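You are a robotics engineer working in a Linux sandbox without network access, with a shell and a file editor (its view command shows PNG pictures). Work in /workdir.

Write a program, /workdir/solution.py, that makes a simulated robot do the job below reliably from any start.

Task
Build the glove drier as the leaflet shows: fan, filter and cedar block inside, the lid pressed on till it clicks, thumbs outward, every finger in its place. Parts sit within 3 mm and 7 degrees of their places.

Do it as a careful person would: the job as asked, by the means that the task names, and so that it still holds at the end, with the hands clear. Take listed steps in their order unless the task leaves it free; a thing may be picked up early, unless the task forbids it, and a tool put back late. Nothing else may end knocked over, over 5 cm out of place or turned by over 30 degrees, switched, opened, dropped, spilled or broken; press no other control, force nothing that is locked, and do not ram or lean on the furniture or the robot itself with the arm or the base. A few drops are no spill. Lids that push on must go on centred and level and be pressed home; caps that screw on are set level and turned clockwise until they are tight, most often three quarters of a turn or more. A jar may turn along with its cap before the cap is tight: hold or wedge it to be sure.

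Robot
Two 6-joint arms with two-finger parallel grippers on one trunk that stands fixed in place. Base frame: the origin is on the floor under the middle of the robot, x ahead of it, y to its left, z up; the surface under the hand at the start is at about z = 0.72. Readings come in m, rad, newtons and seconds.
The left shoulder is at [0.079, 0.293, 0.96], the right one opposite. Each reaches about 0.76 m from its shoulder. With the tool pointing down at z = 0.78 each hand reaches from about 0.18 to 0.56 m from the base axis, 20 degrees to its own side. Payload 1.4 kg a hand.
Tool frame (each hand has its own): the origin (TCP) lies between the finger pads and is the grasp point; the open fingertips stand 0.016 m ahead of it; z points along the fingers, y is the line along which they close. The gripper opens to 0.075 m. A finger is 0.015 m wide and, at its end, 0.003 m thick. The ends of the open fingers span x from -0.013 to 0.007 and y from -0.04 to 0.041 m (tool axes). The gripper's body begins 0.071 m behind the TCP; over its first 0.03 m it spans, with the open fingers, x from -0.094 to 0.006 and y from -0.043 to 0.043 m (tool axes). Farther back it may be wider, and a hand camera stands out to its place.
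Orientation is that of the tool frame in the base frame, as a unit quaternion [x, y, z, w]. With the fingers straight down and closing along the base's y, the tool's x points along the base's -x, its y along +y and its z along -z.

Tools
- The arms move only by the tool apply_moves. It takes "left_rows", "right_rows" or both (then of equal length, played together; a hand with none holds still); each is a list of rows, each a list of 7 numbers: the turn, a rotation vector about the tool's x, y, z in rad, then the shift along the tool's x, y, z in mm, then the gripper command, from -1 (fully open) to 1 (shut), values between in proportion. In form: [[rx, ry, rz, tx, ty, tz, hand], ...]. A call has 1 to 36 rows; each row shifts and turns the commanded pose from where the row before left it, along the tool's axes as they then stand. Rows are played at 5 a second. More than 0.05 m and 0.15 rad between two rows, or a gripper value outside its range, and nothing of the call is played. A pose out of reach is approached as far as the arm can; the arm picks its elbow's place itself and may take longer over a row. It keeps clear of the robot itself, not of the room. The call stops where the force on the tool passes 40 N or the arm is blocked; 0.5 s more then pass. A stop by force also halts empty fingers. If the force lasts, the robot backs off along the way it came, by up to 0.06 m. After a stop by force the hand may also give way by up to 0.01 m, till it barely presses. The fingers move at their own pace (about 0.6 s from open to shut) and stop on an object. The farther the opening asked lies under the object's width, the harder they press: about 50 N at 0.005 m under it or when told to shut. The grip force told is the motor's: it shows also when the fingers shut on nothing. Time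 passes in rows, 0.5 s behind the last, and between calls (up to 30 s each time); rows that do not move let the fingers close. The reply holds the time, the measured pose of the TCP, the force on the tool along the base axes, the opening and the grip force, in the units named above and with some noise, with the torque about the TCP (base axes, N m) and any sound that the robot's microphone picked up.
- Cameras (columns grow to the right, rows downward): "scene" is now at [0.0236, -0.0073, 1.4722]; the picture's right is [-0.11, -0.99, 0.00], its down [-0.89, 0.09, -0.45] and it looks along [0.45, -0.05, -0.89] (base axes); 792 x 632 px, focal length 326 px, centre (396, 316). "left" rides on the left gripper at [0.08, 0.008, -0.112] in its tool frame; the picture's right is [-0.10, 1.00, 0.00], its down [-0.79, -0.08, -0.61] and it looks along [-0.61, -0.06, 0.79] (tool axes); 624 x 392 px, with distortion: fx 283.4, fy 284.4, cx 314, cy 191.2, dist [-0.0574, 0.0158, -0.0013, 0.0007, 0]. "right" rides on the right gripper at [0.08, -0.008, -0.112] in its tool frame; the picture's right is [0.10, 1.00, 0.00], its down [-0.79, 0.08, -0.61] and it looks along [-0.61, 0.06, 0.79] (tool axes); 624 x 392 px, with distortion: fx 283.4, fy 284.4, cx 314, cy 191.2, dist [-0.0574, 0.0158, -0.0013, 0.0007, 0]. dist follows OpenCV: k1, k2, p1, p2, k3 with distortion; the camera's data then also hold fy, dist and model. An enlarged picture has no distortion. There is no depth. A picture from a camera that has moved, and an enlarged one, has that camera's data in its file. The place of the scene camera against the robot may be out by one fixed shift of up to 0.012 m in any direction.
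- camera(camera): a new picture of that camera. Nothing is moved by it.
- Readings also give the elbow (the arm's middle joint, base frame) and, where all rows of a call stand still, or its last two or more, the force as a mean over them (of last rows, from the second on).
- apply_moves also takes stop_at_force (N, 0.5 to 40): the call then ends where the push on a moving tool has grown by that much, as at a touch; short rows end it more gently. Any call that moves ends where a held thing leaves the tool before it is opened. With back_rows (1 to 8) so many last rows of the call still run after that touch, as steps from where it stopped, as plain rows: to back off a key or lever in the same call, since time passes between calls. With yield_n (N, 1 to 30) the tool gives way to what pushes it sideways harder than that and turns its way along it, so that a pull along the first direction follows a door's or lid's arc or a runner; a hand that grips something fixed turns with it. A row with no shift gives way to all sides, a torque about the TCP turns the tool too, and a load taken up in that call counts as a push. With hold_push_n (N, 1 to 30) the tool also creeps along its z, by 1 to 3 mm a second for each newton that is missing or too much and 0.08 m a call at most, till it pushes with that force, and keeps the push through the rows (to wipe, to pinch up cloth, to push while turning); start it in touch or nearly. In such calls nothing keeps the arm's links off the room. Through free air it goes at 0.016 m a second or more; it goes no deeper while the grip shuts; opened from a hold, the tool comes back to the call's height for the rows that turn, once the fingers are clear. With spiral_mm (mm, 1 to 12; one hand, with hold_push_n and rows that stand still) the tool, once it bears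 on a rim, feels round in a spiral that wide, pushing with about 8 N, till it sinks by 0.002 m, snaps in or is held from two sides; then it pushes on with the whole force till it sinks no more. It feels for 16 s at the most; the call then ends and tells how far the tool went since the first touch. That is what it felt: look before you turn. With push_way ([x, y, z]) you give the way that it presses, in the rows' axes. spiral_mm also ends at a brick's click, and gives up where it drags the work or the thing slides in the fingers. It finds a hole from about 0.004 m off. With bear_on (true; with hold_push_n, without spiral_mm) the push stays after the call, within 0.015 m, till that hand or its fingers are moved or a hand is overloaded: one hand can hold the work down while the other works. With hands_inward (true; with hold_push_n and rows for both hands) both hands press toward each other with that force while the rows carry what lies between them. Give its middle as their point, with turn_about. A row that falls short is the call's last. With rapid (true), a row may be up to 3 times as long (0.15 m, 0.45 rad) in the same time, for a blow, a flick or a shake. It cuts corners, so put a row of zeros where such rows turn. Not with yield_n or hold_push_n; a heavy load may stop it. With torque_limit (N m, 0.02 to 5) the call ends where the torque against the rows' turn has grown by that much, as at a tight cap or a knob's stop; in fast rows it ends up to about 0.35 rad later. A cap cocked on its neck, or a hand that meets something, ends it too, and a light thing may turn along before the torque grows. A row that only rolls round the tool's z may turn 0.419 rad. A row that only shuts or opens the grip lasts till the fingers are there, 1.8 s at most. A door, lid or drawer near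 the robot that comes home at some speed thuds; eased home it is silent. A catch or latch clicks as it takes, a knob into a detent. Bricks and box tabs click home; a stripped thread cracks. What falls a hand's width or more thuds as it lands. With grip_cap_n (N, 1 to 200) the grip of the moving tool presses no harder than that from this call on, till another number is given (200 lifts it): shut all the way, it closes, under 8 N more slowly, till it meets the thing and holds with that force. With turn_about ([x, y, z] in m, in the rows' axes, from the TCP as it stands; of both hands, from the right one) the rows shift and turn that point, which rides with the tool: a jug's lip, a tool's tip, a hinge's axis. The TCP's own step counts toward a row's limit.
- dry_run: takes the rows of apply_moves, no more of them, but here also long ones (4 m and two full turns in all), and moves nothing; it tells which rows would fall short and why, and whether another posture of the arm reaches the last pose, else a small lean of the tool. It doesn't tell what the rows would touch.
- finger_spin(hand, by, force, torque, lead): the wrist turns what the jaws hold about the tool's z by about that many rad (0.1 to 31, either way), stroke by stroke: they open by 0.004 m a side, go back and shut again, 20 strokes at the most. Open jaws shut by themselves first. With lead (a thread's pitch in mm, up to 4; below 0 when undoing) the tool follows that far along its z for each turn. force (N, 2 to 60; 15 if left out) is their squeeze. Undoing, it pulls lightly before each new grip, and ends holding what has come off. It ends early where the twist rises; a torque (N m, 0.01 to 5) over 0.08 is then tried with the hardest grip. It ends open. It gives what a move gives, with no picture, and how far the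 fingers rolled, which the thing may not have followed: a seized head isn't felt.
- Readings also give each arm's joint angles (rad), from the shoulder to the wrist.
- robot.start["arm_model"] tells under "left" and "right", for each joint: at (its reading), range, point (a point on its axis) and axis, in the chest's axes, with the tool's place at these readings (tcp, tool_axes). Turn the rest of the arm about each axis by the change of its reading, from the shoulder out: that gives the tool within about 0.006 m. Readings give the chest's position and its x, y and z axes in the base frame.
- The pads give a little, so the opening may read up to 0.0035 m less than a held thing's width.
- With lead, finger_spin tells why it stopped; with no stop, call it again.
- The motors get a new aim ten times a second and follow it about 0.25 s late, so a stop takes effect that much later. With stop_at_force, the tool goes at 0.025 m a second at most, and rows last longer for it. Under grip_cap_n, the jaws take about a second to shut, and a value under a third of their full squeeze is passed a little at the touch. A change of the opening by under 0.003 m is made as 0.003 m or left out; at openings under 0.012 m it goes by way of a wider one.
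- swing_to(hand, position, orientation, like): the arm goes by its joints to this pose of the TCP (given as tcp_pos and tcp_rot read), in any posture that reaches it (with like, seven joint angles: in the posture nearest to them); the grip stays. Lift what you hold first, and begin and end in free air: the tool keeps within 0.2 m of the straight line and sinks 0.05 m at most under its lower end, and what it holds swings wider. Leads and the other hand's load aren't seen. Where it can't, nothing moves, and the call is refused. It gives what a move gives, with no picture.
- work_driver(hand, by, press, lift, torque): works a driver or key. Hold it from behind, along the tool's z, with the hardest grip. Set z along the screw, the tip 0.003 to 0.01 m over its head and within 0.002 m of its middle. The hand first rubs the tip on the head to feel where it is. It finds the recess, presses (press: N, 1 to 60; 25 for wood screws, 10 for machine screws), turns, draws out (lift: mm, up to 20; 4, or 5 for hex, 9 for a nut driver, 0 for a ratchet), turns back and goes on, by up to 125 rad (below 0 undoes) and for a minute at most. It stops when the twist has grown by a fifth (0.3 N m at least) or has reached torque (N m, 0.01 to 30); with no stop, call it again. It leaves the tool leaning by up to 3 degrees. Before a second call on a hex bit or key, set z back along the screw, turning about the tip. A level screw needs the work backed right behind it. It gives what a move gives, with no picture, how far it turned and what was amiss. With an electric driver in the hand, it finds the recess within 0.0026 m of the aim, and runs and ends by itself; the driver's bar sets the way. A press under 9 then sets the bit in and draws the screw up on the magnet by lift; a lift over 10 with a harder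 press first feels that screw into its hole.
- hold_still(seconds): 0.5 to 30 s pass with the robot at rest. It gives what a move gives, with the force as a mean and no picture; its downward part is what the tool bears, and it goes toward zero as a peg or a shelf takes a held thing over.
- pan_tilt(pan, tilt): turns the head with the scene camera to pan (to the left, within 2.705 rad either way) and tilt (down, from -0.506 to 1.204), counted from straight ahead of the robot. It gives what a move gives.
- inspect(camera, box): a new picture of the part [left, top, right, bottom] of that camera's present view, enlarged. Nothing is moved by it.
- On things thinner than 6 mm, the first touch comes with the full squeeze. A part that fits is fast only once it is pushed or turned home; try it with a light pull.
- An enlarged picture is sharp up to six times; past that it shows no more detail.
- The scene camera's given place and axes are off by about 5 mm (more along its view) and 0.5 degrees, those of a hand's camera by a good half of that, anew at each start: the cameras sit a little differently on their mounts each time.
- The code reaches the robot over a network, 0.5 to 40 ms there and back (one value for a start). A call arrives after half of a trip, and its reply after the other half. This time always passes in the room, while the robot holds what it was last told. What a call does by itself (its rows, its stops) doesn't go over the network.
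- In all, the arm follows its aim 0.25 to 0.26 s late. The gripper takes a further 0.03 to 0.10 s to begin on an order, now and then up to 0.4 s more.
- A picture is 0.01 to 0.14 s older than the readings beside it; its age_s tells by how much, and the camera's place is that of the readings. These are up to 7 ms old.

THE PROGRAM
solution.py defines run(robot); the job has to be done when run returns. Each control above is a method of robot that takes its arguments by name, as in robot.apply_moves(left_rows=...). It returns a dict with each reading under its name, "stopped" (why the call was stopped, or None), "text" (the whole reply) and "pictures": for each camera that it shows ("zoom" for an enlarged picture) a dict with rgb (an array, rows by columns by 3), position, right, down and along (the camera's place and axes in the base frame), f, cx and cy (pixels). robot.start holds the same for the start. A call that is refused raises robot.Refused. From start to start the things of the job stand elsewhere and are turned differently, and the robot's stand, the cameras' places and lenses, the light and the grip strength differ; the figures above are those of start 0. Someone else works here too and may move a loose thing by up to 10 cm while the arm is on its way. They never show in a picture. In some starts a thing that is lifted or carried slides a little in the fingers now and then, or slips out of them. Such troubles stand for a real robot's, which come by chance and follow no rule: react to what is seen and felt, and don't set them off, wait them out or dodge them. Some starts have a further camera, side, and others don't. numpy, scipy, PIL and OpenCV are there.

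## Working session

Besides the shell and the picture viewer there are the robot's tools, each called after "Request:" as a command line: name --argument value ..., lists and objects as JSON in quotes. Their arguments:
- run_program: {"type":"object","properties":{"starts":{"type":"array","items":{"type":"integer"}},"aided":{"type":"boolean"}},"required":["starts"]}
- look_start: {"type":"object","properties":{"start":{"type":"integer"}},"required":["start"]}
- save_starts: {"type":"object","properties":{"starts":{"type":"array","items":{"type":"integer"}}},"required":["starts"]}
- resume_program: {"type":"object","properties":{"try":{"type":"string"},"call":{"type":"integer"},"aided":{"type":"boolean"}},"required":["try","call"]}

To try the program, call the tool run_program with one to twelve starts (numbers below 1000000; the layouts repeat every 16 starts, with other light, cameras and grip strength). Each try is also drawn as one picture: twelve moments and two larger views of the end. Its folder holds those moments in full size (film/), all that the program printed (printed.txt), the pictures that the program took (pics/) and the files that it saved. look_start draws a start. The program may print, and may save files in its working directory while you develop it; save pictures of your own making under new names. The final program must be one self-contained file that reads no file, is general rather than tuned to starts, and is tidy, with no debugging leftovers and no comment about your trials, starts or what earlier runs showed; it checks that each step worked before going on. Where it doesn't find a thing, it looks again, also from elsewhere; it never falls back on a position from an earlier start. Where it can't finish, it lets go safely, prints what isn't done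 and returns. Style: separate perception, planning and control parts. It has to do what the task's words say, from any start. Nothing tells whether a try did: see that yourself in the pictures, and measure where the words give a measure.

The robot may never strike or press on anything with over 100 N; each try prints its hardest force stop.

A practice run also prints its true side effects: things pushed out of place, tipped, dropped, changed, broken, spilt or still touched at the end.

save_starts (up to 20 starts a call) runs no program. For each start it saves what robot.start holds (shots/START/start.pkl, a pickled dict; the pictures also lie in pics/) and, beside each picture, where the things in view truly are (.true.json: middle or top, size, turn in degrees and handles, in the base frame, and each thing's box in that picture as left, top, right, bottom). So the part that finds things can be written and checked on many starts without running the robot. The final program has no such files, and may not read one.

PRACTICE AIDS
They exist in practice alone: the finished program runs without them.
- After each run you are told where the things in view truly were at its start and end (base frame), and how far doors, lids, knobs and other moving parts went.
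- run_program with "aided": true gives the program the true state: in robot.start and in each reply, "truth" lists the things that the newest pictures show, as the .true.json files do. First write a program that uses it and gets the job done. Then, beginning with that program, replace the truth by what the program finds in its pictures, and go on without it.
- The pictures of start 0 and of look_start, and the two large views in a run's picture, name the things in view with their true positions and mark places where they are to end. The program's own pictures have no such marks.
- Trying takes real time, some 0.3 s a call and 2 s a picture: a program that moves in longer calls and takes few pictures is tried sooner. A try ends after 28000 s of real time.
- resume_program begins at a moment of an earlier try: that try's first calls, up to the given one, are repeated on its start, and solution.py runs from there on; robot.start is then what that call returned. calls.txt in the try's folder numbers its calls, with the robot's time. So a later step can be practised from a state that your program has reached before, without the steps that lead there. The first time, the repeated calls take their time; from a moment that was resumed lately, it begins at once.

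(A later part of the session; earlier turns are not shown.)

```bash
cd /workdir; cat src/e2_survey.py
```

```text
# ======================================================================================
# Perception: finding parts by their colours and silhouettes
# ======================================================================================

PLAIN = ("white", "black")


def hue_masks(view, world):
    """For each hue of the job, the pixels that show it, after a white balance on the mat and the table."""
    pixels = np.stack(np.meshgrid(*[np.linspace(2, n - 3, 40) for n in view.size]), -1)
    _, expected, which = cast_rays(view.frame.T[:3, 3], view.rays(pixels).reshape(-1, 3), world.bodies())
    ratios = (expected / (view.colours(pixels).reshape(-1, 3) + 1))[(which == 0) | (which == 1)]
    gain = np.median(ratios, 0) if len(ratios) > 20 else np.ones(3)
    on_mat = cv2.dilate(view.paint(np.zeros(view.size[::-1], np.uint8), world.mat.shape, world.mat.T), np.ones((7, 7))) > 0
    hue, sat, value = cv2.split(cv2.cvtColor((view.image * gain).astype(np.float32), cv2.COLOR_RGB2HSV))

    def band(low, high, least_sat, least_value=22):
        return ((hue - low) % 360 < high - low) & (sat > least_sat) & (value > least_value)

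    rules = {"rust": band(-10, 26, .47, 30) | band(26, 38, .7, 170), "yellow": band(39, 64, .6, 45) | band(34, 39, .8, 35),
             "teal": band(162, 193, .35) | band(140, 162, .52, 40) | band(110, 162, .25) & ~on_mat,
             "blue": band(193, 232, .35, 30), "purple": band(240, 320, .3),
             "ground": band(85, 155, .17, 38) & (sat < .45) | band(26, 58, .3, 70) | band(26, 58, .25, 130),
             "white": (value > 85) & (sat < .3), "black": (value <= 85) & (sat < .3) | (value < 32)}
    masks, taken = {}, np.zeros(hue.shape, bool)
    for name, rule in rules.items():
        masks[name], taken = rule & ~taken, rule | taken
    return masks


def opened(mask, size):
    kernel = cv2.getStructuringElement(cv2.MORPH_ELLIPSE, (size, size))
    return cv2.morphologyEx(mask.astype(np.uint8), cv2.MORPH_OPEN, kernel)


def look_alikes(part, hue):
    """The part, or its dark spots, as far as their pixels may pass for a hue."""
    if hue == "black" and part.kind.hue == "white":
        return [Frame(part.T, None, shape) for shape in part.kind.dark_spots]
    return [part] if hue in (*PLAIN, part.kind.hue) else []


def shifted(before, now):
    """Those of the bodies at two times that have no match at the other."""
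    def unmatched(bodies, others):
        return [body for body in bodies if not any(other.shape is body.shape and norm(other.middle - body.middle) < 3 * MM
                                                   and other.T[:3, 2] @ body.T[:3, 2] > .99 for other in others)]

    return unmatched(before, now) + unmatched(now, before)


def attitudes(kind, ups):
    """The ways in which a part of this kind can lie with one of these directions of its own pointing upward."""
    for up in ups:
        order = len(kind.symmetries) if up[2] == 1 else 1
        for yaw in np.arange(0, 2 * np.pi / order - 1e-6, (5 if kind.large else 15) * DEG):
            yield rot(Z * yaw) @ aligning(up, Z)


def tumbles(kind):
    """Directions in a part's axes, spread over all that may point upward once it has fallen."""
    ups = np.array([up for up in itertools.product((-1, 0, 1), repeat=3) if any(up)], float)
    if len(kind.symmetries) > 1:
        ups = ups[(ups[:, 1] == 0) & (ups[:, 0] >= 0) if kind.round else ups @ (2, 1, 0) >= 0]
    return unit(ups[ups[:, 2] > 0] * (.3, .15, 1) if kind.large else ups)


def distinct(kind, guesses, count, apart):
    """The best few of the guesses (score, attitude, middle) that differ in attitude by at least an angle."""
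    def differ(A, B):
        return max(np.trace(A @ S[:3, :3] @ B.T) for S in kind.symmetries) < 1 + 2 * np.cos(apart)

    chosen = []
    for guess in sorted(guesses, key=lambda guess: -guess[0]):
        if len(chosen) < count and guess[0] > 0 and all(differ(guess[1], other[1]) for other in chosen):
            chosen.append(guess)
    return chosen


def best_first(parts):
    return sorted(parts, key=lambda part: -part.merit)


def best_merit(parts):
    return max([part.merit for part in parts], default=0)


class Survey:
    """The parts that one view shows.

    `hands` are the robot's own bodies, which may hide them. A `witness` is another survey of the
    same state of things, whose picture helps to tell how a part lies. An `earlier` survey by the
    same camera, from a time when no part was missing, tells where something has changed.
    """

    PIXEL = 1.6 * MM

    def __init__(self, world, view, hands, witness=None, earlier=None):
        self.world, self.view, self.eye = world, view, view.frame.T[:3, 3]
        self.hands, self.witness = [body.copy() for body in hands], witness
        self.small = view.shrunk(max(round(view.f * self.PIXEL / (self.eye[2] - .72) / 1.15), 1))
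        self.hues = hue_masks(self.small, world)
        self.beyond = cv2.dilate(1 - self._cover([world.table], 1).astype(np.uint8), np.ones((7, 7))) > 0
        self.behind = self.beyond | self._cover(world.clutter, 3)
        self.hidden = self._cover([world.plate], 5) | self._cover(hands, 11)
        self.change, self.stood = (self._change_since(earlier), earlier.stands) if earlier else (None, [])
        self.stands, self._maps = [], {}

    def _change_since(self, earlier):
        """For each pixel, by how much its colour has changed, below 0 if to a darker one; not a number where hidden."""
        change = cv2.GaussianBlur(self.small.image.astype(np.float32) - earlier.small.image, (0, 0), .7)
        change = np.copysign(np.abs(change).max(2), change.sum(2))
        return np.where(self.hidden | earlier.hidden, np.nan, change)

    def _cover(self, bodies, grow):
        mask = np.zeros(self.small.image.shape[:2], np.uint8)
        for body in bodies:
            self.small.paint(mask, body.shape, body.T)
        return cv2.dilate(mask, np.ones((grow, grow))) > 0

    def outline_clutter(self):
        """Wall off the big things behind the mat, strip by strip: the leaflet leans back, those beside it are low."""
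        world, other = self.world, ~self.hues["ground"] & ~self._cover([self.world.plate] + self.world.parts, 5)
        _, labels, stats, _ = cv2.connectedComponentsWithStats(1 - opened(other, 9))
        other = (labels == 0) | (stats[labels, cv2.CC_STAT_AREA] < 400)
        cores, pieces = opened(other & ~self.beyond & ~self.hidden, 45), cv2.connectedComponents(opened(other, 17))[1]
        big = cv2.dilate(cores, np.ones((31, 31))) & np.isin(pieces, pieces[(cores > 0) & (pieces > 0)])
        big = (cv2.dilate(big, np.ones((5, 5))) & other > 0) & ~self.hidden
        points = self.small.at_height(np.argwhere(big)[:, ::-1], world.mat.T[2, 3] - MAT_THICKNESS)
        x, y, _ = carry(inv(world.mat.T), points).T / MM
        solids = []
        for left in range(-600, 600, 30):
            front = np.min(x[(y > left - 3) & (y < left + 33) & (np.abs(y) < 580) & (x > 115)], initial=330) - 3
            top = (front + 130, 270) if abs(left + 15) < 320 else (front - 8, 62)
            solids.append(Solid(np.r_[box((front, 600), (left, left + 30), (-9, -9)),
                                      box((top[0], 600), (left, left + 30), (top[1], top[1]))], WHITE, traced=False))
        world.clutter = [Frame(None, world.mat, Shape(solids), "things at the back")]
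        self.behind = self.beyond | self._cover(world.clutter, 3)

    def sees(self, points):
        """Which of the points are in the picture, with nothing known before them."""
        distance, _, _ = cast_rays(self.eye, unit(points - self.eye), self.world.bodies() + self.hands)
        return self.view.shows(self.view.project(points), 12) & (distance > norm(points - self.eye))

    def _evidence(self, hue, ignoring=None):
        """A map: 1 where the hue is unaccounted for, -1 where the ground shows, about 0 where nothing can be told."""
        others, plain = [part for part in self.world.parts if part is not ignoring], hue in PLAIN
        key = hue, self.behind.sum(), np.array([part.T for part in others]).tobytes()
        if key not in self._maps:
            evidence = np.where(self.behind & ~self._cover(others, 3) | self.hues["ground"], -1, -.15)
            sign = np.where(self.behind, 0 if plain else .4, 1)
            sign[self._cover([body for part in others for body in look_alikes(part, hue)], 5)] = 0
            if self.change is not None:
                told = ((sign < 1) | self._cover(others, 3)) & np.isfinite(self.change)
                novelty = np.select([self.change > 20, self.change < -20], [1, .5 if hue == "white" else 1], -.15)   # or a shadow
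                sign = np.where(told & ~self._cover(shifted(self.stood, others), 5), novelty, sign)
            self._maps = {key: np.where(self.hidden, 0, np.where(self.hues[hue], sign, evidence)).astype(np.float32)}
        return self._maps[key]

    def _slide(self, kind, R, centre, evidence, reach):
        """The best place for a silhouette within `reach` pixels of `centre`, as a guess: (score, attitude, middle)."""
        T = pose(R, centre - R @ kind.shape.centre)
        pixels = self.small.project(carry(T, kind.shape.corners))
        low, high = np.floor(pixels.min(0)).astype(int), np.ceil(pixels.max(0)).astype(int) + 1
        if (high - low).max() > 600:
            return -np.inf, R, centre
        stamp = np.zeros((high - low)[::-1], np.float32)
        View(stamp, self.small.f, self.small.centre - low, self.view.frame).paint(stamp, kind.shape, T)
        window = cv2.warpAffine(evidence, np.c_[np.eye(2), reach - low], tuple(high - low + 2 * reach), flags=cv2.INTER_NEAREST)
        _, best, _, at = cv2.minMaxLoc(cv2.matchTemplate(window, stamp, cv2.TM_CCORR))
        return best, R, self.small.at_height(self.small.project(centre) + at - reach, centre[2])

    def _tilted(self, kind, guess, evidence):
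        """A guess with its attitude improved by small turns."""
        for step in np.array([10, 10, 10, 5]) * DEG:
            turned = [self._slide(kind, rot(axis * step) @ guess[1], guess[2], evidence, 5) for axis in (X, -X, Y, -Y, Z, -Z)]
            guess = max([guess] + turned, key=lambda g: g[0])
        return guess

    def sights(self, part):
        """The part in this picture and in those of the witnesses, each with a camera frame of its own."""
        near = [body for body in self.world.bodies() if norm(body.middle - part.middle) < body.shape.reach + .15]
        view = self.view.cropped(corners_of(part), 36)
        view.frame = view.frame.copy()
        return [(view, [part], near + self.hands)] + (self.witness.sights(part) if self.witness else [])

    def _fill(self, part):
        """How well the colours within and round the part's silhouette bear it out, and how much of it is in view."""
        evidence = self._evidence(part.kind.hue, part)
        inside = self.small.paint(np.zeros(evidence.shape, np.uint8), part.shape, part.T)
        core = np.argwhere(cv2.erode(inside, np.ones((3, 3))))
        if not len(core):
            return 0., 0.
        ring = cv2.dilate(inside, np.ones((9, 9))) > cv2.dilate(inside, np.ones((5, 5)))
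        spill, core = (evidence[ring] == 1).sum() / len(core), core[::len(core) // 400 + 1]
        near = [body for body in self.world.parts if body is not part and norm(body.middle - part.middle) < .25]
        shown = (cast_rays(self.eye, self.small.rays(core[:, ::-1]), [part] + near)[2] < 1) & ~self.hidden[tuple(core.T)]
        values = evidence[tuple(core.T)]
        hits, untold, misses = [(shown & test).mean() for test in (values > 0, values == 0, values == -1)]
        worth, weight = self.witness._fill(part) if self.witness and untold > .1 else (0, 0)
        fill = (hits + untold * (.7 + weight * (worth - .7))) / max(hits + untold + 2 * (misses + spill), .25 * shown.mean(), .01)
        return fill, shown.mean() * self.view.shows(self.view.project(corners_of(part))).mean()

    def rate(self, part, sights=None):
        """How well the part explains the pictures and how much of it is seen, both from 0 to 1."""
        shares, counts = np.array([Outline(*sight, 150).agreement(1.4)[0] for sight in sights or self.sights(part)]).T
        fill, seen = self._fill(part)
        return shares @ counts / max(counts.sum(), 1) * fill, seen

    def _try(self, kind, T, floor=None, eye=None):
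        """A part whose pose is fitted to the edges, starting from T, level on a floor or else freely.

        With the `eye` whose picture suggested that pose, what it can't tell is sought in the other pictures.
        """
        part, free = Part(kind, T), floor is None
        height = 3 * MM if self.witness and free else .1 * MM
        self.world.put_down(part, self.eye if eye is None else eye, floor)
        sights = self.sights(part)
        cameras = [Prior(view.frame, 1.2 * MM, 0) for view, _, _ in sights[1:]]
        if eye is not None:
            search(sights, Prior(part, .01, .3, aligning(Z, part.middle - eye)),
                   grid(0, 0, (.02, .002), (.42, .07), (.42, .07), 0), 2.5)
        for spreads in ((6, 4, 2.5) if self.witness else (4, 2.5), (2, 1.3)):
            if eye is None:
                self.world.put_down(part, self.eye, floor)
            before = part.local
            fit(sights, [Prior(part, (5 * MM, 5 * MM, height), np.array([free, free, 1]) * 8 * DEG)] + cameras, spreads, 120)
            part.keep_spin(before)
        rating, seen = self.rate(part, sights)
        upright = part.T[2, 2] > .7
        plain = rating > .6 and upright and not free and len(self.world.floors(kind, part.middle)) == 1
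        part.doubtful, part.floor = seen < .5 or not (plain or self.witness and rating > .68), floor
        part.merit = rating * min(.65 + seen, 4 * seen, 1) * self.world.in_work_area(part.middle) * self.world.has_room(part)
        part.merit *= 1 - .08 * free - .06 * (not upright) - .1 * (part.T[2, 2] < -.7) - .25 * (not self.world.can_stay(part))
        return part

    def _tipped(self, part):
        """The pose that a part takes if it tips over the mat's edge."""
        part = Part(part.kind, part.T)
        for _ in range(2):
            self.world.let_tip(part)
            self.world.put_down(part, self.eye)
        return part.T

    def _explain(self, kind, blob):
        """Poses for a part of this kind on a blob of pixels: level ones first, and the wilder ones while none is good."""
        evidence, low, high = self._evidence(kind.hue), blob.min(0), blob.max(0)
        ways = self.small.rays(blob[::len(blob) // 60 + 1])
        distances = np.minimum(cast_rays(self.eye, ways, [self.world.mat, self.world.table] + self.world.parts)[0], 2)
        backdrop = max(np.median(self.eye[2] + distances * ways[:, 2]), self.world.mat.T[2, 3])
        centre = self.small.at_height((low + high) / 2, backdrop + .02)
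        size = self.small.f * kind.shape.reach / norm(centre - self.eye)
        if len(blob) < size ** 2 * (.3 if kind.large else .04) or ways[:, 2].mean() > -.3 or not self.world.in_work_area(centre):
            return []
        reach = int(max((high - low).max() / 2 - size / 2, size * .7))

        def guesses(ups):
            return sorted((self._slide(kind, R, centre, evidence, reach) for R in attitudes(kind, ups)), key=lambda g: -g[0])

        def posed(guess):
            return pose(guess[1], guess[2] - guess[1] @ kind.shape.centre)

        level = guesses(kind.ups)
        level = [guess for guess in level if guess[0] > max(.7 * level[0][0], 0)]
        level = level[:4] + [guess for guess in level[4:] if guess[1][2, 2] > .9][:1]
        tried = [self._try(kind, posed(guess), floor) for guess in level for floor in self.world.floors(kind, guess[2])]
        if len(blob) < .12 * size ** 2:
            return tried
        if best_merit(tried) < .88 and not kind.large:
            astride = [part for part in best_first(tried) if np.ptp(self.world.ground(corners_of(part)))]
            tried += [self._try(kind, self._tipped(part)) for part in astride[:4]]
        if best_merit(tried) < .75 and kind is not BASE:
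            rough = distinct(kind, level + guesses(tumbles(kind)), 12, 30 * DEG)
            tilted = distinct(kind, [self._tilted(kind, guess, evidence) for guess in rough], 6, 15 * DEG)
            tried += [self._try(kind, posed(guess)) for guess in tilted + level[:2]]
        if best_merit(tried) < .7 and self.witness:
            tried += [self._try(kind, part.T, eye=self.eye) for part in best_first(tried)[:5]]
        if 0 < best_merit(tried) < .88 and not kind.large:
            part = best_first(tried)[0]
            poses = [part.turned_over(axis) for axis in ((X, Y, Z) if len(kind.symmetries) == 1 else (X,))]
            tried += [self._try(kind, T, part.floor) for T in poses if T[2, 2] > -.9]
        return tried

    def _follow_up(self, hint, eye):
        """Poses about one that was suggested from another eye, and about its rivals."""
        tried = []
        for part in [hint] + hint.rivals:
            if best_merit(tried) < .75:
                tried += [self._try(part.kind, part.T, part.floor), self._try(part.kind, part.T, eye=eye)]
        return tried

    def _wrong_way_round(self, part):
        """Whether the fan shows its flat face where its dark, open one should be, or the other way round."""
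        if part.kind is not FAN:
            return False
        view, _, scene = max(self.sights(part), key=lambda sight: abs(unit(sight[0].frame.T[:3, 3] - part.middle) @ part.T[:3, 2]))
        eye = view.frame.T[:3, 3]
        shows_top = (eye - part.middle) @ part.T[:3, 2] > 0
        rings = carry(part.T, np.array([lathe([(radius, 24 * shows_top)], sides=48) for radius in (25, 19, 15)]) * MM)
        distances = cast_rays(eye, unit(rings - eye).reshape(-1, 3), scene + [part])[0].reshape(3, -1)
        rim, *inside = view.colours(view.project(rings)).sum(-1)[:, (distances > norm(rings - eye) - 2 * MM).all(0)]
        return len(rim) > 12 and (np.median(np.min(inside, 0) / (rim + 1)) < .6) != shows_top

    def _settle_on(self, tried):
        """The best of the poses tried for a part, with its rivals."""
        part, *others = best_first(tried)
        guesses = distinct(part.kind, [(other.merit, other.T[:3, :3], other) for other in tried], 6, 15 * DEG)
        part.rivals = [other for _, _, other in guesses[1:]]
        if not self.witness and part.merit < .88:
            part.doubtful |= any(other.merit > part.merit - .12 and abs(other.T[2, 2] - part.T[2, 2]) > .3 for other in others)
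        # Both ends of the filter and of the cedar block look alike; the top is the end that a toppling thing falls to.
        if part.kind in (FILTER, CEDAR) and (part.T[2, 2] < -.7 or 0 < part.T[2, 2] < .7) or self._wrong_way_round(part):
            part.T = part.turned_over(X)
        return part

    def find(self, wanted, hints=(), least=.33):
        """Add parts of the wanted kinds to the world, one for each time that a kind is listed, best matches first.

        The `hints` are parts as the witness has suggested them.
        """
        wanted, known = list(wanted), {}
        for hue in ("rust", "yellow", "teal", "purple", "blue", *PLAIN):
            while any(kind.hue == hue for kind in wanted):
                signs = self._evidence(hue) > .45
                joined = cv2.dilate(opened(signs, 3 if hue in PLAIN else 2), np.ones((5, 5)))
                count, labels = cv2.connectedComponents(joined)
                blobs = [cv2.findNonZero(((labels == k) & signs).astype(np.uint8))[:, 0] for k in range(1, count)]
                groups = [[]]
                for kind in dict.fromkeys(kind for kind in wanted if kind.hue == hue):
                    leads = [((kind, blob.tobytes()), self._explain, kind, blob) for blob in blobs]
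                    leads += [(hint, self._follow_up, hint, self.witness.eye) for hint in hints if hint.kind is kind]
                    for key, method, *arguments in leads:
                        if key not in known:
                            known[key] = method(*arguments)
                        groups.append(known[key])
                tried = max(groups, key=best_merit)
                if best_merit(tried) < least * (1.3 if hue in PLAIN else 1):
                    break
                part = self._settle_on(tried)
                self.world.parts.append(part)
                wanted.remove(part.kind)
                known = {key: tried for key, tried in known.items()
                         if all(norm(other.middle - part.middle) > 2 * part.shape.reach for other in tried)}

    def promise(self, points, kinds):
        """For points on the table, how likely it is that a part of these kinds is there without having been found."""
        unexplained = np.max([opened(self._evidence(kind.hue) > .45, 3) for kind in kinds], 0).astype(np.float32)
        nearby = cv2.remap(cv2.blur(unexplained, (17, 17)), self.small.project(points)[None].astype(np.float32), None, 0)[0]
        covered = Obstacles(self.world.parts).gaps(points[:, None], 0., .01) < 0
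        return np.where(covered, 0, 1 + 20 * ~self.sees(points) + 300 * nearby)

    def confirms(self, part, earlier):
        """Whether a part is where it is thought to be, for all that this and an earlier view by the same camera show."""
        if self._wrong_way_round(part):
            return False
        inside = self._cover([part], 3) & ~self.hidden & ~earlier.hidden
        change = np.abs(self.small.image[inside].astype(int) - earlier.small.image[inside]).max(1, initial=0)
        if (change > 30).sum() <= .02 * len(change) and not part.doubtful:
            return True
        rating, seen = self.rate(part)
        return rating > .35 or seen < .3

    def find_in(self, seat):
        """Add the part that sits in a seat, or on its mouth, to the world, if there is one."""
        tried = []
        for gap in np.array([0, .5, 1]) * seat.kind.sinks:
            part = Part(seat.kind, moved(seat.T, gap * Z))
            fit(self.sights(part), [Prior(part, 1.5 * MM, 3 * DEG)], (6, 4, 2, 1.3), 120)
            part.keep_spin(seat.T)
            if self._wrong_way_round(part):
                part.T = part.turned_over(X)
            rating, seen = self.rate(part)
            part.merit, part.doubtful = rating * (seen > .3) * (1 if gap else 1.1), rating < .6
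            tried.append(part)
        self.world.parts += [part for part in best_first(tried)[:1] if part.merit > .5]

    def relocate(self, base, holders):
        """Find the drier again, with all that is built into it, if it has been shifted."""
        built, before, found = [part for part in self.world.parts if part.hangs_from(base)], base.T, []
        for seat in holders[1:]:   # what was seen rocking in its seat has settled since
            seat.part.T = seat.T
        coarse, fine = [(view, built, self.world.bodies() + self.hands) for view in (self.small, self.view)]
        for reach in (0, .02, .12):
            base.T = before
            prior = Prior(base, (.05, .05, 0), (0, 0, .3))
            if reach:
                search([coarse], prior, grid((reach, .004), (reach, .004), 0, 0, 0, (.1 + 3 * reach, .03)))
                fit([coarse], [prior], (4, 3))
            fit([fine], [prior], (3, 2, 1.3), 120)
            shares, counts = np.array(Outline(*fine, 120).agreement()).T
            found.append((shares @ counts / max(counts.sum(), 1) - reach / 2, base.T))
            if shares @ counts > .55 * counts.sum():
                break
        share, base.T = max(found, key=lambda pair: pair[0])
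        if share < .25:
            base.T = before
            raise Trouble("the drier can't be made out")
        fit([fine], [seated_prior(seat) for seat in holders], (4, 2.5, 1.3), 120)
```

```bash
cd /workdir; cat src/h2_handling.py; cat runs/039_start124/printed.txt | cut -c1-200 | head -120
```

```text
# ======================================================================================
# The job: taking parts up and putting them in their places
# ======================================================================================

def strayed(part, grasp):
    """Whether a held part sits in the fingers so differently from a grasp that plans for it no longer hold."""
    off = twist(grasp.T, inv(part.local))
    return norm(off[:3]) > 3.5 * MM or norm(off[3:]) > 6 * DEG


def check_hold(arm):
    if arm.width < 3 * MM:
        raise Trouble(f"the {arm.held.name} has left the fingers")


def take_hold(place, part, visit):
    """Shut the fingers on a part, after making sure from close by where it is."""
    arm, grasp, world = visit.arm, visit.grasp, place.world
    part.T = part.T @ visit.symmetry
    planned, arm.opening = part.T, visit.opening

    def tool_at(distance):
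        return backed_off(part.T @ grasp.T @ visit.skew, visit.way, distance)

    def see(**leeway):
        before = part.T
        share, count = look(world, arm, corners_of(part), [world.loose_prior(part, **leeway)], place.head)[part]
        if share < .4 or count < 12:
            part.T, part.doubtful = before, True
            raise Trouble(f"the {part.name} isn't seen where it was")
        if norm(twist(planned, part.T) / np.repeat([8 * MM, 12 * DEG], 3)) > 1:
            raise Trouble(f"the {part.name} stands otherwise than was thought")

    place.travel(arm, arm.posture_for(tool_at(visit.STAND_OFF)))
    see()
    arm.glide(tool_at(28 * MM))
    arm.settle(tool_at(28 * MM), np.zeros(3), 2 * MM, 2 * DEG, height=5 * MM, tries=3)
    see(place=1 * MM, angle=1.5 * DEG)
    arm.glide(tool_at(1 * MM), 6 * MM)
    arm.settle(tool_at(0), np.zeros(3), 1.2 * MM, 1.2 * DEG)
    miss = twist(tool_at(0), arm.tool.T)
    if norm(miss[:3]) > 6 * MM:
        raise Trouble(f"the hand stays {norm(miss[:3]) / MM:.0f} mm short of the {part.name}")
    arm.set_grip(0, part.kind.squeeze)
    if not (4 * MM < arm.width if grasp.rough else -4.5 * MM < arm.width - grasp.width < 2.5 * MM):
        width, part.doubtful = arm.width, True
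        arm.set_grip(visit.opening)
        raise Trouble(f"the fingers shut to {width / MM:.0f} mm on the {part.name}")
    off = twist(tool_at(0), arm.tool.T) * [1, 0, 1, 0, 1, 0]
    part.origin, part.doubtful = part.T if world.lies_flat(part) else part.origin, False
    part.parent, part.local, arm.held, arm.heard = arm.tool, inv(twisted(grasp.T, off)), part, ""


def lift(place, arm):
    """Raise the held part till it is clear of what stands round it."""
    tools = np.array([moved(arm.tool.T, height * MM * Z) for height in (25, 45, 65)])
    q = arm.model.readings(tools)
    gaps = place.obstacles(arm).arm_gaps(arm, np.nan_to_num(q), arm.width, 5 * MM, arm.load())
    arm.glide(tools[np.where(joint_room(q) > 0, gaps, -1).argmax()], 6 * MM)
    check_hold(arm)


def see_load(place, arm, loose=1.):
    """See how the held part sits in the fingers."""
    check_hold(arm)
    look(place.world, arm, corners_of(arm.held), [in_hand_prior(arm, loose)], place.head)


def abandon(place, arm):
    """Let go of the held part just above a free spot of the mat, without tilting it if that can be."""
    points, spots = np.r_[arm.load(), hand_at(arm.width + 15 * MM)], free_spots(place.world, arm.held)
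    middle, hover = carry(arm.held.local, arm.held.shape.centre), 20 * MM
    others = Obstacles([part for part in place.world.parts if part is not arm.held])
    for attitude in (arm.tool.T[:3, :3], DOWNWARD) if spots else ():
        turned = [rot(Z * yaw) @ attitude for yaw in np.arange(0, 360, 20) * DEG]
        height = 3 * MM - (points @ attitude[2]).min()
        tools = np.array([pose(R, spot - R @ middle * [1, 1, 0] + height * Z) for spot in spots for R in turned])
        q = arm.model.readings(np.array([tools, backed_off(tools, 1, hover)]))
        gaps = np.minimum(*[obstacles.arm_gaps(arm, postures, OPEN, 15 * MM, arm.load())
                            for obstacles, postures in zip((others, place.obstacles(arm)), np.nan_to_num(q))])
        costs = posture_costs(arm, q, .5) + (1 - gaps / (15 * MM)) * 5
        if costs.min() < 4:
            place.travel(arm, q[1, costs.argmin()])
            arm.glide(tools[costs.argmin()], 3 * MM, False)
            return place.forget_load(arm)
    raise Trouble("there is no room on the mat")


def let_go(visit):
    arm = visit.arm
    arm.held.hang_from(None)
    arm.held = None
    arm.set_grip(min(visit.opening, visit.grasp.width + 10 * MM))
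    arm.glide(backed_off(arm.tool.T, visit.way, visit.STAND_OFF), 6 * MM)


class Placing:
    """Setting a held part down at the pose T on the mat."""

    def __init__(self, place, visit, T):
        self.place, self.visit, self.arm, self.part, self._T = place, visit, visit.arm, visit.arm.held, T
        self.kind, self.hover = self.part.kind, 20 * MM

    @property
    def T(self):
        return self._T

    def tool_at(self, gap, yaw=0.):
        """The tool's pose when the part is that far above its place, and turned by that much."""
        T = pose(rot(Z * yaw) @ self.T[:3, :3], self.T[:3, 3] + gap * Z)
        return T @ self.visit.symmetry @ inv(self.part.local)

    def see(self, loose):
        see_load(self.place, self.arm, loose)

    def approach(self):
        self.place.travel(self.arm, self.arm.posture_for(self.tool_at(self.hover)))
        self.see(1.)

    def finish(self):
        arm, part = self.arm, self.part
        arm.glide(self.tool_at(5 * MM), 4 * MM)
        arm.settle(self.tool_at(3 * MM), part.local[:3, 3], 3 * MM, .8 * DEG)
        arm.glide(self.tool_at(-1.5 * MM), 2 * MM, False)
        let_go(self.visit)
        self.place.world.put_down(part, part.middle + Z)
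        look(self.place.world, arm, corners_of(part), [self.place.world.loose_prior(part)], self.place.head)


class Fitting(Placing):
    """Putting a held part into its seat and pressing it home."""

    def __init__(self, place, visit, seat):
        super().__init__(place, visit, None)
        self.seat, self.hover, self.misses = seat, self.kind.sinks + 15 * MM, 0

    @property
    def T(self):
        return self.seat.T

    @property
    def gap(self):
        return self.seat.misfit(self.part)[1]

    def see(self, loose):
        """Look at the part and at what it goes onto; the latter has to be where it is thought to be."""
        check_hold(self.arm)
        priors = [in_hand_prior(self.arm, loose)] + drier_priors(self.seat.holder)
        focus = np.vstack([corners_of(self.part), carry(self.T, box(.02, .02, (-.005, .02)))])
        found = look(self.place.world, self.arm, focus, priors, self.place.head)
        shares, counts = np.array([found[part] for part in found if part.hangs_from(self.seat.base)]).T
        if shares @ counts < .4 * counts.sum():
            raise Trouble("the drier isn't seen where it was")

    def line_up(self, yaw=0.):
        """Stand just above the seat's mouth, so that lowering leads into it."""
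        arm, mouth, point = self.arm, self.kind.sinks, self.part.local[:3, 3]
        arm.glide(self.tool_at(mouth + 7 * MM, yaw), 3 * MM)
        arm.settle(self.tool_at(mouth, yaw), point, 1 * MM, .8 * DEG, 6 * MM, 3 * MM, 5)
        self.see(.4)
        arm.settle(self.tool_at(mouth, yaw), point, .8 * MM, .8 * DEG, 6 * MM, 3 * MM, 8)

    def enter(self):
        """Lower the part through the seat's mouth, feeling for that if it bears on the rim; tells whether it is in.

        Feeling about on the very top of a peg may tip the palm, so a finger that stands there is first aimed anew.
        """
        arm, mouth = self.arm, self.kind.sinks
        self.line_up()
        arm.lower(self.gap - mouth + 3 * MM)
        arm.lower(4 * MM)
        may_feel = self.kind.push or self.misses or self.gap < mouth - .4 * MM
        if may_feel and self.gap > mouth - 3.5 * MM and self.seat.misfit(self.part)[0] < 3 * MM:
            arm.push(-Z, np.clip(self.kind.push, 2, 10), 3, spiral_mm=4 if self.kind.push else 3)
        self.see(.6)
        aside, gap, angle = self.seat.misfit(self.part)
        return aside < 3.5 * MM and gap < mouth - 2.5 * MM and angle < 7 * DEG

    def press(self):
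        """Push the part home, the harder the more often that has been tried; one that slides on freely is just centred."""
        force, tool = self.kind.forces[min(self.seat.presses, len(self.kind.forces) - 1)], self.tool_at(min(self.gap, 1 * MM))
        self.seat.presses += 1
        self.arm.glide(tool, 3 * MM, False)
        if force:
            self.push(force)
        else:
            self.arm.settle(tool, self.part.local[:3, 3], .8 * MM, 1.5 * DEG, height=3 * MM, tries=4)

    def push(self, force):
        if force > 10:
            self.arm.bear(-Z * force, self.T[:3, 3])
        self.arm.push(-Z, force, 10)

    def finish(self):
        while not (self.seat.guides(self.part) or self.enter()):
            self.misses += 1
            self.arm.glide(moved(self.arm.tool.T, (self.hover - self.gap) * Z), 4 * MM)
            self.see(2.)
            if strayed(self.part, self.visit.grasp):
                raise Trouble(f"the {self.seat.name} has shifted in the fingers")
            if self.misses == 4:
                raise Trouble(f"the {self.seat.name} doesn't enter its seat")
        self.press()
        self.part.T = self.T @ shift(0, 0, max(self.gap, 0)) @ self.visit.symmetry
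        let_go(self.visit)
        self.check()
        self.seat.fill(self.part)

    def check(self):
        """With the hand clear, make sure that the part sits in its seat; if it isn't seen there, find out how it stands.

        It may have stayed as it was let go, or have dropped the rest of the way.
        """
        part, seat, best = self.part, self.seat, 0
        part.T = left = part.T @ inv(self.visit.symmetry)
        part.hang_from(seat.holder.part)
        for start, leeway, swing, least in ((left, .3, .4, .55), (seat.T, .3, .4, .55), (left, 3, 2, .4)):
            before, part.T = part.local, start
            priors = [Prior(part, np.array([leeway, leeway, 2]) * MM, swing * DEG, pivot=np.zeros(3))]
            share, _ = look(self.place.world, self.arm, corners_of(part), priors + drier_priors(seat.holder), self.place.head)[part]
            if share < best - .03:
                part.local = before
            best = max(share, best)
            if best > least and seat.holds(part):
                return
        part.hang_from(None)
        part.doubtful = best < .5
        raise Trouble(f"the {seat.name} doesn't sit right")


class Closing(Fitting):
    """The lid has to be heard to click. While it hovers, its shadow makes the base's edges misleading."""

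    def see(self, loose):
        check_hold(self.arm)
        priors = [in_hand_prior(self.arm, loose)]
        look(self.place.world, self.arm, corners_of(self.part), priors, self.place.head, self.seat.base)

    def push(self, force):
        for _ in range(3):
            super().push(force)
            if self.clicked():
                break

    def clicked(self):
        self.seat.clicked |= "snap" in self.arm.heard or "click" in self.arm.heard
        return self.seat.clicked

    def check(self):
        super().check()
        if not self.clicked() and (self.gap > .7 * MM or self.seat.presses < 3):
            self.part.hang_from(None)
            raise Trouble("the lid hasn't clicked")


class Slotting(Fitting):
    """The filter has next to no play, neither between the base's walls nor between the ribs further down."""

    RIBS = 27.3 * MM

    def enter(self):
        """Go in between the walls askew, turn straight so that they centre the filter, and rock it into the slots."""
        arm, point, mouth = self.arm, self.part.local[:3, 3], self.kind.sinks
        askew = max((26 * DEG, -26 * DEG), key=lambda yaw: joint_room(arm.model.readings(self.tool_at(self.hover, yaw))))
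        self.line_up(askew)
        arm.lower(self.gap - mouth + 3 * MM)
        for yaw in (askew, askew * .4):
            arm.glide(self.tool_at(self.RIBS + 5.5 * MM, yaw), 3 * MM)
            arm.settle(self.tool_at(self.RIBS + 5.5 * MM, yaw), point, 1 * MM, .8 * DEG, height=1 * MM)
        arm.glide(self.tool_at(self.RIBS + 5.5 * MM), 3 * MM, False)
        self.see(.6)
        if self.gap > mouth - MM:   # an end rests on a wall
            return False
        arm.settle(self.tool_at(self.RIBS), point, 1 * MM, .6 * DEG, 3.5 * MM, 1.5 * MM, 4)
        arm.lower(self.gap - self.RIBS + 1 * MM)
        for swing in np.array([2, -3, 3, -4, 4, -3]) * DEG:
            arm.rock(Z, point, swing, yaw_of(self.tool_at(0) @ inv(arm.tool.T)))
            arm.lower(1.5 * MM, 1)
            self.see(1.)
            _, gap, angle = self.seat.misfit(self.part)
            if gap + angle * self.part.shape.high[0] < self.RIBS - 2.3 * MM and angle < 4 * DEG:
                return True
        return False


def fitting(place, visit, seat):
    return {LID: Closing, FILTER: Slotting}.get(seat.kind, Fitting)(place, visit, seat)
```

```bash
cd /workdir; cat dev/shim.py; cat dev/p3.py; cat dev/p2.py; ls runs/039_start124 runs/039_start119
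```

```text
# dev harness: logging, overlay pictures, checkpoints
import sys; sys.path.insert(0,'/workdir/dev')
import dv,os,traceback
from dv import *
LOG=open('log.txt','a',buffering=1) if '/runs/' in os.getcwd() else sys.stdout; RB=[None]
def log(*a): print(*a,file=LOG)
def clock(): return RB[0].last.get('clock',0)
def note2(*a): log(f'!! t={clock():.0f}',*a)
dv.note=note2
TK={'glove drier lid':LID,'glove drier base':BASE,'fan wheel':FAN,'air filter':FILTER,'cedar block':CEDAR,'wrist tube':WRIST_TUBE,'drier palm':PALM,'little finger tube':LITTLE,'medium finger tube':MEDIUM,'long finger tube':LONG,'thumb tube':THUMB}
ORIG={}; PICS=[]; N=[0]; CUR=[None]
def wrap(owner,name):
    def deco(f):
        old=getattr(owner,name); ORIG.setdefault((owner,name),old); setattr(owner,name,lambda *a,**k:f(old,*a,**k))
    return deco
def r1(v,k=1000): return '['+' '.join(f'{x*k:.1f}' for x in np.atleast_1d(v))+']'
@wrap(Arm,'picture')
def _(old,*a): v=old(*a); PICS.append(v); return v
@wrap(Head,'picture')
def _(old,*a): v=old(*a); PICS.append(v); return v
def vs_truth(p):
    tru=RB[0].last.get('truth'); c=[t for t in tru or [] if TK.get(t['name']) is getattr(p,'kind',0)]
    if not c: return ''
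    t=min(c,key=lambda t:norm(t['centre']-p.middle))
    return f"e-t{r1(p.middle-t['centre'])} y{t.get('yaw')} t{t.get('tilt',0)}" if norm(t['centre']-p.middle)<.05 else ''
def state():
    f=CUR[0]
    if f is None or f.arm.held is not f.part: return ''
    D=inv(f.T)@f.part.T@inv(f.visit.symmetry); return f"p{r1(D[:3,3])} r{r1(rotvec(D[:3,:3]),1/DEG)}"
@wrap(dv,'look')
def _(old,world,arm,focus=None,priors=(),head=None,unheeded=None):
    PICS.clear(); T0=arm.tool.T; p=priors[0].frame if priors else None; L0=p and p.local
    os.makedirs('lk',exist_ok=True); c0=sum(bool(l[2].get('pictures')) for l in RB[0].log); dump((world,arm,focus,priors,head,CUR[0] and CUR[0].part is p and getattr(CUR[0],'seat',None)),RB[0],f'lk/{N[0]+1:03d}.pkl',light=True)
    r=old(world,arm,focus,priors,head,unheeded); N[0]+=1
    pickle.dump(([(c0+k,v.f,v.centre) for k,v in enumerate(PICS)],RB[0].last.get('truth'),sys._getframe(2).f_code.co_qualname,sys._getframe(3).f_code.co_qualname),open(f'lk/{N[0]:03d}.pkl','ab'))
    os.makedirs('ov',exist_ok=True); tr=[world.mat]+world.parts
    ims=[draw(v,tr,world.bodies()+arm.hand()+arm.limbs,most=160) for v in PICS]; show(sheet([cv2.resize(i,None,fx=388/i.shape[0],fy=388/i.shape[0],interpolation=cv2.INTER_AREA) for i in ims],3),f'ov/{N[0]:03d}.jpg')
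    a=np.array(list(r.values())); d=twist(T0,arm.tool.T)
    log(f'   [{N[0]}] tool {norm(d[:3])*1e3:.1f}/{norm(d[3:])/DEG:.1f} ag {a[:,0]@a[:,1]/a[:,1].sum():.2f}',*([f'{r[p][0]:.2f}/{r[p][1]:.0f} d {norm(twist(L0,p.local)[:3])*1e3:.1f}/{norm(twist(L0,p.local)[3:])/DEG:.1f}',state(),vs_truth(p)] if p else []))
    return r
@wrap(Placing,'approach')
def _(old,s): CUR[0]=s; return old(s)
@wrap(Arm,'push')
def _(old,s,way,force,rows,**k):
    before=state(); n=len(RB[0].log); r=old(s,way,force,rows,**k); rep=RB[0].log[n][2]
    log('  ','spiral' if k else 'push',force,before,'->',state(),rep[s.name+'_wrist_force'],s.heard,(rep['stopped'] or '')[:50] if k and 'sank' not in (rep['stopped'] or '') else ''); return r
@wrap(Builder,'choose')
def _(old,s,seat):
    t=time.process_time(); part,leg=old(s,seat); g=leg[0].grasp.T
    log(f'== {seat.name} t={clock():.0f} {part.name}@{r1(part.middle)} {leg[0].arm.name} z{r1(g[:3,2],1)} y{r1(g[:3,1],1)}','PINCH' if leg[2] is None else '' if leg[1] is None else 'STOP'+r1(leg[1][:3,3])+r1(leg[1][2,:3],1),f'cpu {time.process_time()-t:.0f}'); return part,leg
@wrap(Fitting,'check')
def _(old,s):
    T=s.seat.T
    try: old(s)
    finally: log('   seated',r1(np.array(s.seat.misfit(s.part))*[1,1,1e-3/DEG]))
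@wrap(Workplace,'_look_closer')
def _(old,s,spot,seats,instead):
    if clock()>LIMIT[0]: raise Done()
    known=list(s.world.parts); r=old(s,spot,seats,instead); new=[p for p in s.world.parts if p not in known]
    log('  closer',r1(spot),*[p.name for p in instead],'->',*[f'{p.name}{"?"*int(p.doubtful)} {p.merit:.2f} {r1(p.middle)} tilt {np.arccos(p.T[2,2])/DEG:.0f} {vs_truth(p)}' for p in new])
    show(draw(r.view,s.world.parts,s.world.bodies(),most=160),f'ov/{N[0]:03d}c.jpg'); return r
@wrap(Survey,'confirms')
def _(old,s,part,earlier):
    r=old(s,part,earlier); ra,se=s.rate(part)
    if not r or (ra<.5 and se>.3): log('  confirms',part.name,r,round(ra,2),round(se,2))
    return r
@wrap(Builder,'take_stock')
def _(old,s):
    CUR[0]=None; k=len(s.steps)-len(s.left_to_do())
    if k!=getattr(s,'ck',-1): s.ck=k; checkpoint(s,RB[0],k)
    if k>=STOP[0] or clock()>LIMIT[0]: raise Done()
    try: old(s)
    finally:
        o=s.place.overview; px=o.view.project(carry(s.world.mat.T,box((-.3,.26),.62,(0,0)))); lo=np.maximum(px.min(0),0).astype(int); hi=px.max(0).astype(int)
        show(draw(o.view,s.world.parts,s.world.bodies(),gamma=1,most=100)[lo[1]:hi[1],lo[0]:hi[0]],f'ov/{N[0]:03d}s.jpg')
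@wrap(Builder,'free_hands')
def _(old,s):
    TROUBLES[0]-=1
    if sys.exc_info()[0] not in (None,Trouble): log('Error',traceback.format_exc())
    if TROUBLES[0]<0: raise Done()
    old(s)
LIMIT=[9e9]; STOP=[99]; TROUBLES=[99]
class Done(BaseException): pass
@wrap(Workplace,'_find')
def _(old,s,survey,seats,**k):
    if KEEP[0] and s.missing(): os.makedirs('ov',exist_ok=True); dump((survey,s.missing(),seats,k,RB[0].last.get('truth')),RB[0],f'ov/{N[0]:03d}{"c" if survey.witness else "s"}.pkl')
    known=list(s.world.parts); miss=s.missing(); old(s,survey,seats,**k)
    if miss and not survey.witness:
        b=s.world.all_of(BASE)[0]; tru=RB[0].last.get('truth') or []; tb=[t for t in tru if TK.get(t['name']) is BASE]; off=(b.middle-tb[0]['centre'])*[1,1,0] if tb else 0
        for t in tru:
            if TK.get(t['name']) in miss and not any(p.kind is TK[t['name']] and norm(p.middle-t['centre']-off)<.012 for p in known): log('  TRUE',t['name'],r1(t['centre']+off),'rel',r1(t['centre']+off-b.T[:3,3]),'tilt',t.get('tilt',0))
        log('  over',*[f'{p.name} {p.merit:.2f} {r1(p.middle)} tilt {np.arccos(p.T[2,2])/DEG:.0f}' for p in s.world.parts if p not in known])
KEEP=[0]
def checkpoint(b,rb,tag):
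    dump((b,rb.first,rb.offset+len(rb.log)-1),rb,f'ck_{tag}.pkl')
    print(tag,rb.offset+len(rb.log)-1,file=open('ck.txt','a'))
def dump(x,rb,name,light=False):
    class P(pickle.Pickler):
        def persistent_id(s,o):
            if o is rb: return 'robot'
            if isinstance(o,type) and o.__name__=='Refused': return 'g:Trouble'
            if isinstance(o,View): o._blurred={}
            if isinstance(o,Survey): o._maps={}
            if light and (isinstance(o,np.ndarray) and o.dtype==np.uint8 and o.ndim==3 or isinstance(o,(Survey,Workplace))): return 'robot'
            if light and isinstance(o,Shape): o._skins={} if o.reach>.3 else o._skins
            if isinstance(o,(Kind,Shape)):
                for k,v in vars(dv).items():
                    if v is o: return 'g:'+k
                    if isinstance(v,Kind) and v.shape is o: return 's:'+k
    with open(name,'wb') as f: P(f).dump(x)
def load(path,rb=None):
    class U(pickle.Unpickler):
        def persistent_load(s,p): return rb if p=='robot' else getattr(dv,p[2:]) if p[0]=='g' else getattr(dv,p[2:]).shape
    f=open(path,'rb'); x=U(f).load(); REST[0]=f; return x
REST=[None]
Survey.change=None; Survey.stood=[]; Survey._maps={}; Part.merit=0; Part.floor=None; Part.rivals=[]; Workplace.complete=None; Grasp.rough=False; Workplace.vanished=[]; Part.origin=None
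def restore(rb,path):
    b,first,call=load(path,rb)
    for x in b.steps: x.__dict__.setdefault('presses',0); x.__dict__.setdefault('clicked',False)
    for x in b.arms: x.heard=''
    b.__dict__.setdefault('errands',6)
    if rb: rb.start=rb.first=first; rb.offset=call
    return b
def main(robot,resume=None,stop=99,troubles=99,then=None,limit=2400,keep=0,drops=0,first=0):
    if drops: import inject; inject.arm(drops,first,robot)
    LIMIT[0]=limit; KEEP[0]=keep
    rb=RB[0]=B.Rec(robot); rb.first=robot.start; rb.offset=0; STOP[0]=stop; TROUBLES[0]=troubles; t=time.time()
    try:
        if resume:
            b=restore(rb,'/workdir/runs/'+resume); os.makedirs('ov',exist_ok=True)
            then(b) if then else b.carry_on()
        else: dv.run(rb)
    except Done: pass
    except Exception: log(traceback.format_exc()); print(traceback.format_exc()[-500:])
    log(f'END t={clock():.0f} real {time.time()-t:.0f} cpu {time.process_time():.0f}',{k:(n,round(x)) for k,(n,x) in B.TIMES.items()}); rb.save()
JL=[None]
def jlog(*a):
    if LOG is not sys.stdout:
        JL[0]=JL[0] or open('joints.txt','a',buffering=1); print(*a,file=JL[0])
def ri(v,k=1000): return ' '.join(f'{x*k:4.0f}' for x in v)
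@wrap(Arm,'nudge')
def _(old,s,step):
    q=s.q; old(s,step); jlog(f'{clock():.0f} step',ri(step),'|lead',ri(s.aim-q-s.bias),'|went',ri(s.q-q))
@wrap(Arm,'settle')
def _(old,s,tool,point,*a,**k):
    m=lambda:ri(carry(s.tool.T,point)-carry(tool,point))+f' {norm(twist(tool,s.tool.T)[3:])/DEG:.1f}'
    m0=m(); n=len(RB[0].log); r=old(s,tool,point,*a,**k); jlog(f'{clock():.0f} SETTLE {s.name[0]} {int(r)} n {len(RB[0].log)-n} q2 {s.q[2]:.2f} from',m0,'to',m(),'fr',ri(s.friction(s.q)),'bias',ri(s.bias)); return r
@wrap(Arm,'bear')
def _(old,s,*a):
    old(s,*a); log('   bear',state(),s.reply[s.name+'_wrist_force'],s.reply[s.name+'_moment'],s.reply.get('heard') or '')
# why can't a part be taken?  p3.py layout x y (mm)
import sys; sys.path.insert(0,'/workdir/dev')
from p2 import *
from collections import Counter
def why(b,x,y,alone=True):
    w=b.world; part=min(w.parts,key=lambda p:norm(p.middle[:2]-(x/1e3,y/1e3)))
    if alone: w.parts=[p for p in w.parts if p is part or p.kind.large]
    old=Station._roughly_clear; Station._roughly_clear=lambda s,p:s.tools[...,2,2]<-.3
    pl=Planner(w,part,b.arms,part.kind.all_grasps); st=pl.start(); Station._roughly_clear=old
    print(part.name,r1(part.middle),'X',r1(part.T[:3,0],1),'Z',r1(part.T[:3,2],1),'finite',np.isfinite(st.costs).sum((1,2)),'of',st.costs[0].size)
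    obs={f'{o.name}':Obstacles([o]) for i,o in enumerate(w.in_the_way(but=part))}; rows=[]
    for a,s,g in np.argwhere(np.isfinite(st.costs)):
        arm=b.arms[a]; q=arm.model.readings(np.array([backed_off(st.tools[s,g],1,h) for h in (0,.025)])); op=pl.grasps[g].width+.005
        if pl.obstacles.arm_gaps(arm,q,op,.0).min()<-.012: continue
        gaps={n:o.arm_gaps(arm,q,op,.02).min() for n,o in obs.items()}; gaps['self']=st.itself.arm_gaps(arm,q[:1],op+.008,.02).min()+.001; n=min(gaps,key=gaps.get)
        rows.append((gaps[n],n,st.costs[a,s,g],a,g,st.tools[s,g],q[0],s%9))
    print(Counter(r[1] if r[0]<0 else 'free' for r in rows))
    for r in sorted(rows,key=lambda r:-r[0])[:8:2]+sorted([r for r in rows if r[7]==0],key=lambda r:-r[0])[:4:2]: print(f'  {r[0]*1e3:.1f}',r[1],f'{r[2]:.1f}',r[3],r[4],'skew',r[7],'z',r1(r[5][:3,2],1),'p',r1(r[5][:3,3]),r1(r[6],1))
if __name__=='__main__':
    a=sys.argv[1:]
    for k in range(0,len(a),3): why(snap(int(a[k])),float(a[k+1]),float(a[k+2]))
# offline: plan the whole job on snapshots.  p2.py [starts...]
import sys; sys.path.insert(0,'/workdir/dev')
from shim import *
SNAP={0:'022_start0',2:'027_start2',4:'027_start4',3:'027_start3'}
SNAP.update({s%16:f'028_start{s}' for s in (33,35,37,38,39,40,41,42,43,44,45,47)})
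for d in sorted(glob.glob('/workdir/snaps/*.pkl')): SNAP[int(os.path.basename(d)[:-4])]=d
def allows(arm,q,o=0): return Obstacles([Frame(shape=TRUNK)]).arm_gaps(arm,q,.04,.1).min()>-.003
Arm.allows=allows
def snap(l):
    p=SNAP[l]; b=restore(None,p if p[0]=='/' else f'/workdir/runs/{p}/ck_0.pkl'); w=b.world; o=b.place.overview
    new=World(); w.walls=[Frame(None,w.mat,x.shape,'wall') for x in new.walls]
    if not hasattr(o,'beyond'):
        w.clutter=[]; o=b.place.overview=Survey(w,o.view,o.hands); o.outline_clutter()
    for a in b.arms: a.failures=[]
    return b
COST=[]; CHOOSE=ORIG[Builder,'choose']
@wrap(Planner,'transfer')
def _(old,*a): r=old(*a); COST.append(r[0]); return r
def job(l,verbose=False):
    b=snap(l); w=b.world; out=[]; t0=time.time(); tot=0
    for seat in b.steps:
        desc=[]
        for go in range(8):
            parts=[p for p in b.loose_parts() if p.kind is seat.kind]
            if not parts: desc.append('MISSING'); break
            if go==0: where=' / '.join(f'{r1(p.middle)} up{r1(p.T[2,:3],1)}' for p in parts[:2])
            COST.clear()
            try: part,leg=CHOOSE(b,seat)
            except Trouble as t: desc.append(str(t)); part=parts[0]; break
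            g=leg[0].grasp; desc.append(f'{min(COST):.1f}'+('' if part.kind is seat.kind else ' '+part.name)+f' {leg[0].arm.name[0]}{g.width*1e3:.0f}'+'*'*(g not in part.kind.grasps)+'~'*int(leg[0].skew.trace()<3.999)+('' if leg[1] is None else '>'+'XYZ'[np.abs(leg[1][2,:3]).argmax()]))
            if leg[1] is None: break
            part.T=leg[1]; tot+=1
        if not parts: part=Part(seat.kind,seat.T); w.parts.append(part)
        part.T=seat.T; part.hang_from(seat.holder.part); seat.part=part
        if verbose or len(desc)>1 or not parts or min(COST)>7 or '*' in desc[0]: out.append(f'   {seat.name} {where} {" | ".join(desc)}')
    print(f'L{l} stops {tot} cpu {time.time()-t0:.0f}'); print('\n'.join(out),flush=True)
if __name__=='__main__':
    for l in map(int,sys.argv[1:]): job(l)
runs/039_start119:
calls.txt
ck.txt
ck_0.pkl
ck_1.pkl
ck_10.pkl
ck_11.pkl
ck_12.pkl
ck_13.pkl
ck_14.pkl
ck_15.pkl
ck_16.pkl
ck_2.pkl
ck_3.pkl
ck_4.pkl
ck_5.pkl
ck_6.pkl
ck_7.pkl
ck_8.pkl
ck_9.pkl
film
film.png
joints.txt
lk
log.pkl
log.txt
ov
pics
printed.txt
solution.py

runs/039_start124:
calls.txt
ck.txt
ck_0.pkl
ck_1.pkl
ck_10.pkl
ck_11.pkl
ck_12.pkl
ck_13.pkl
ck_2.pkl
ck_3.pkl
ck_4.pkl
ck_5.pkl
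ck_6.pkl
ck_7.pkl
ck_8.pkl
ck_9.pkl
film
film.png
joints.txt
lk
log.pkl
log.txt
ov
pics
printed.txt
solution.py
```

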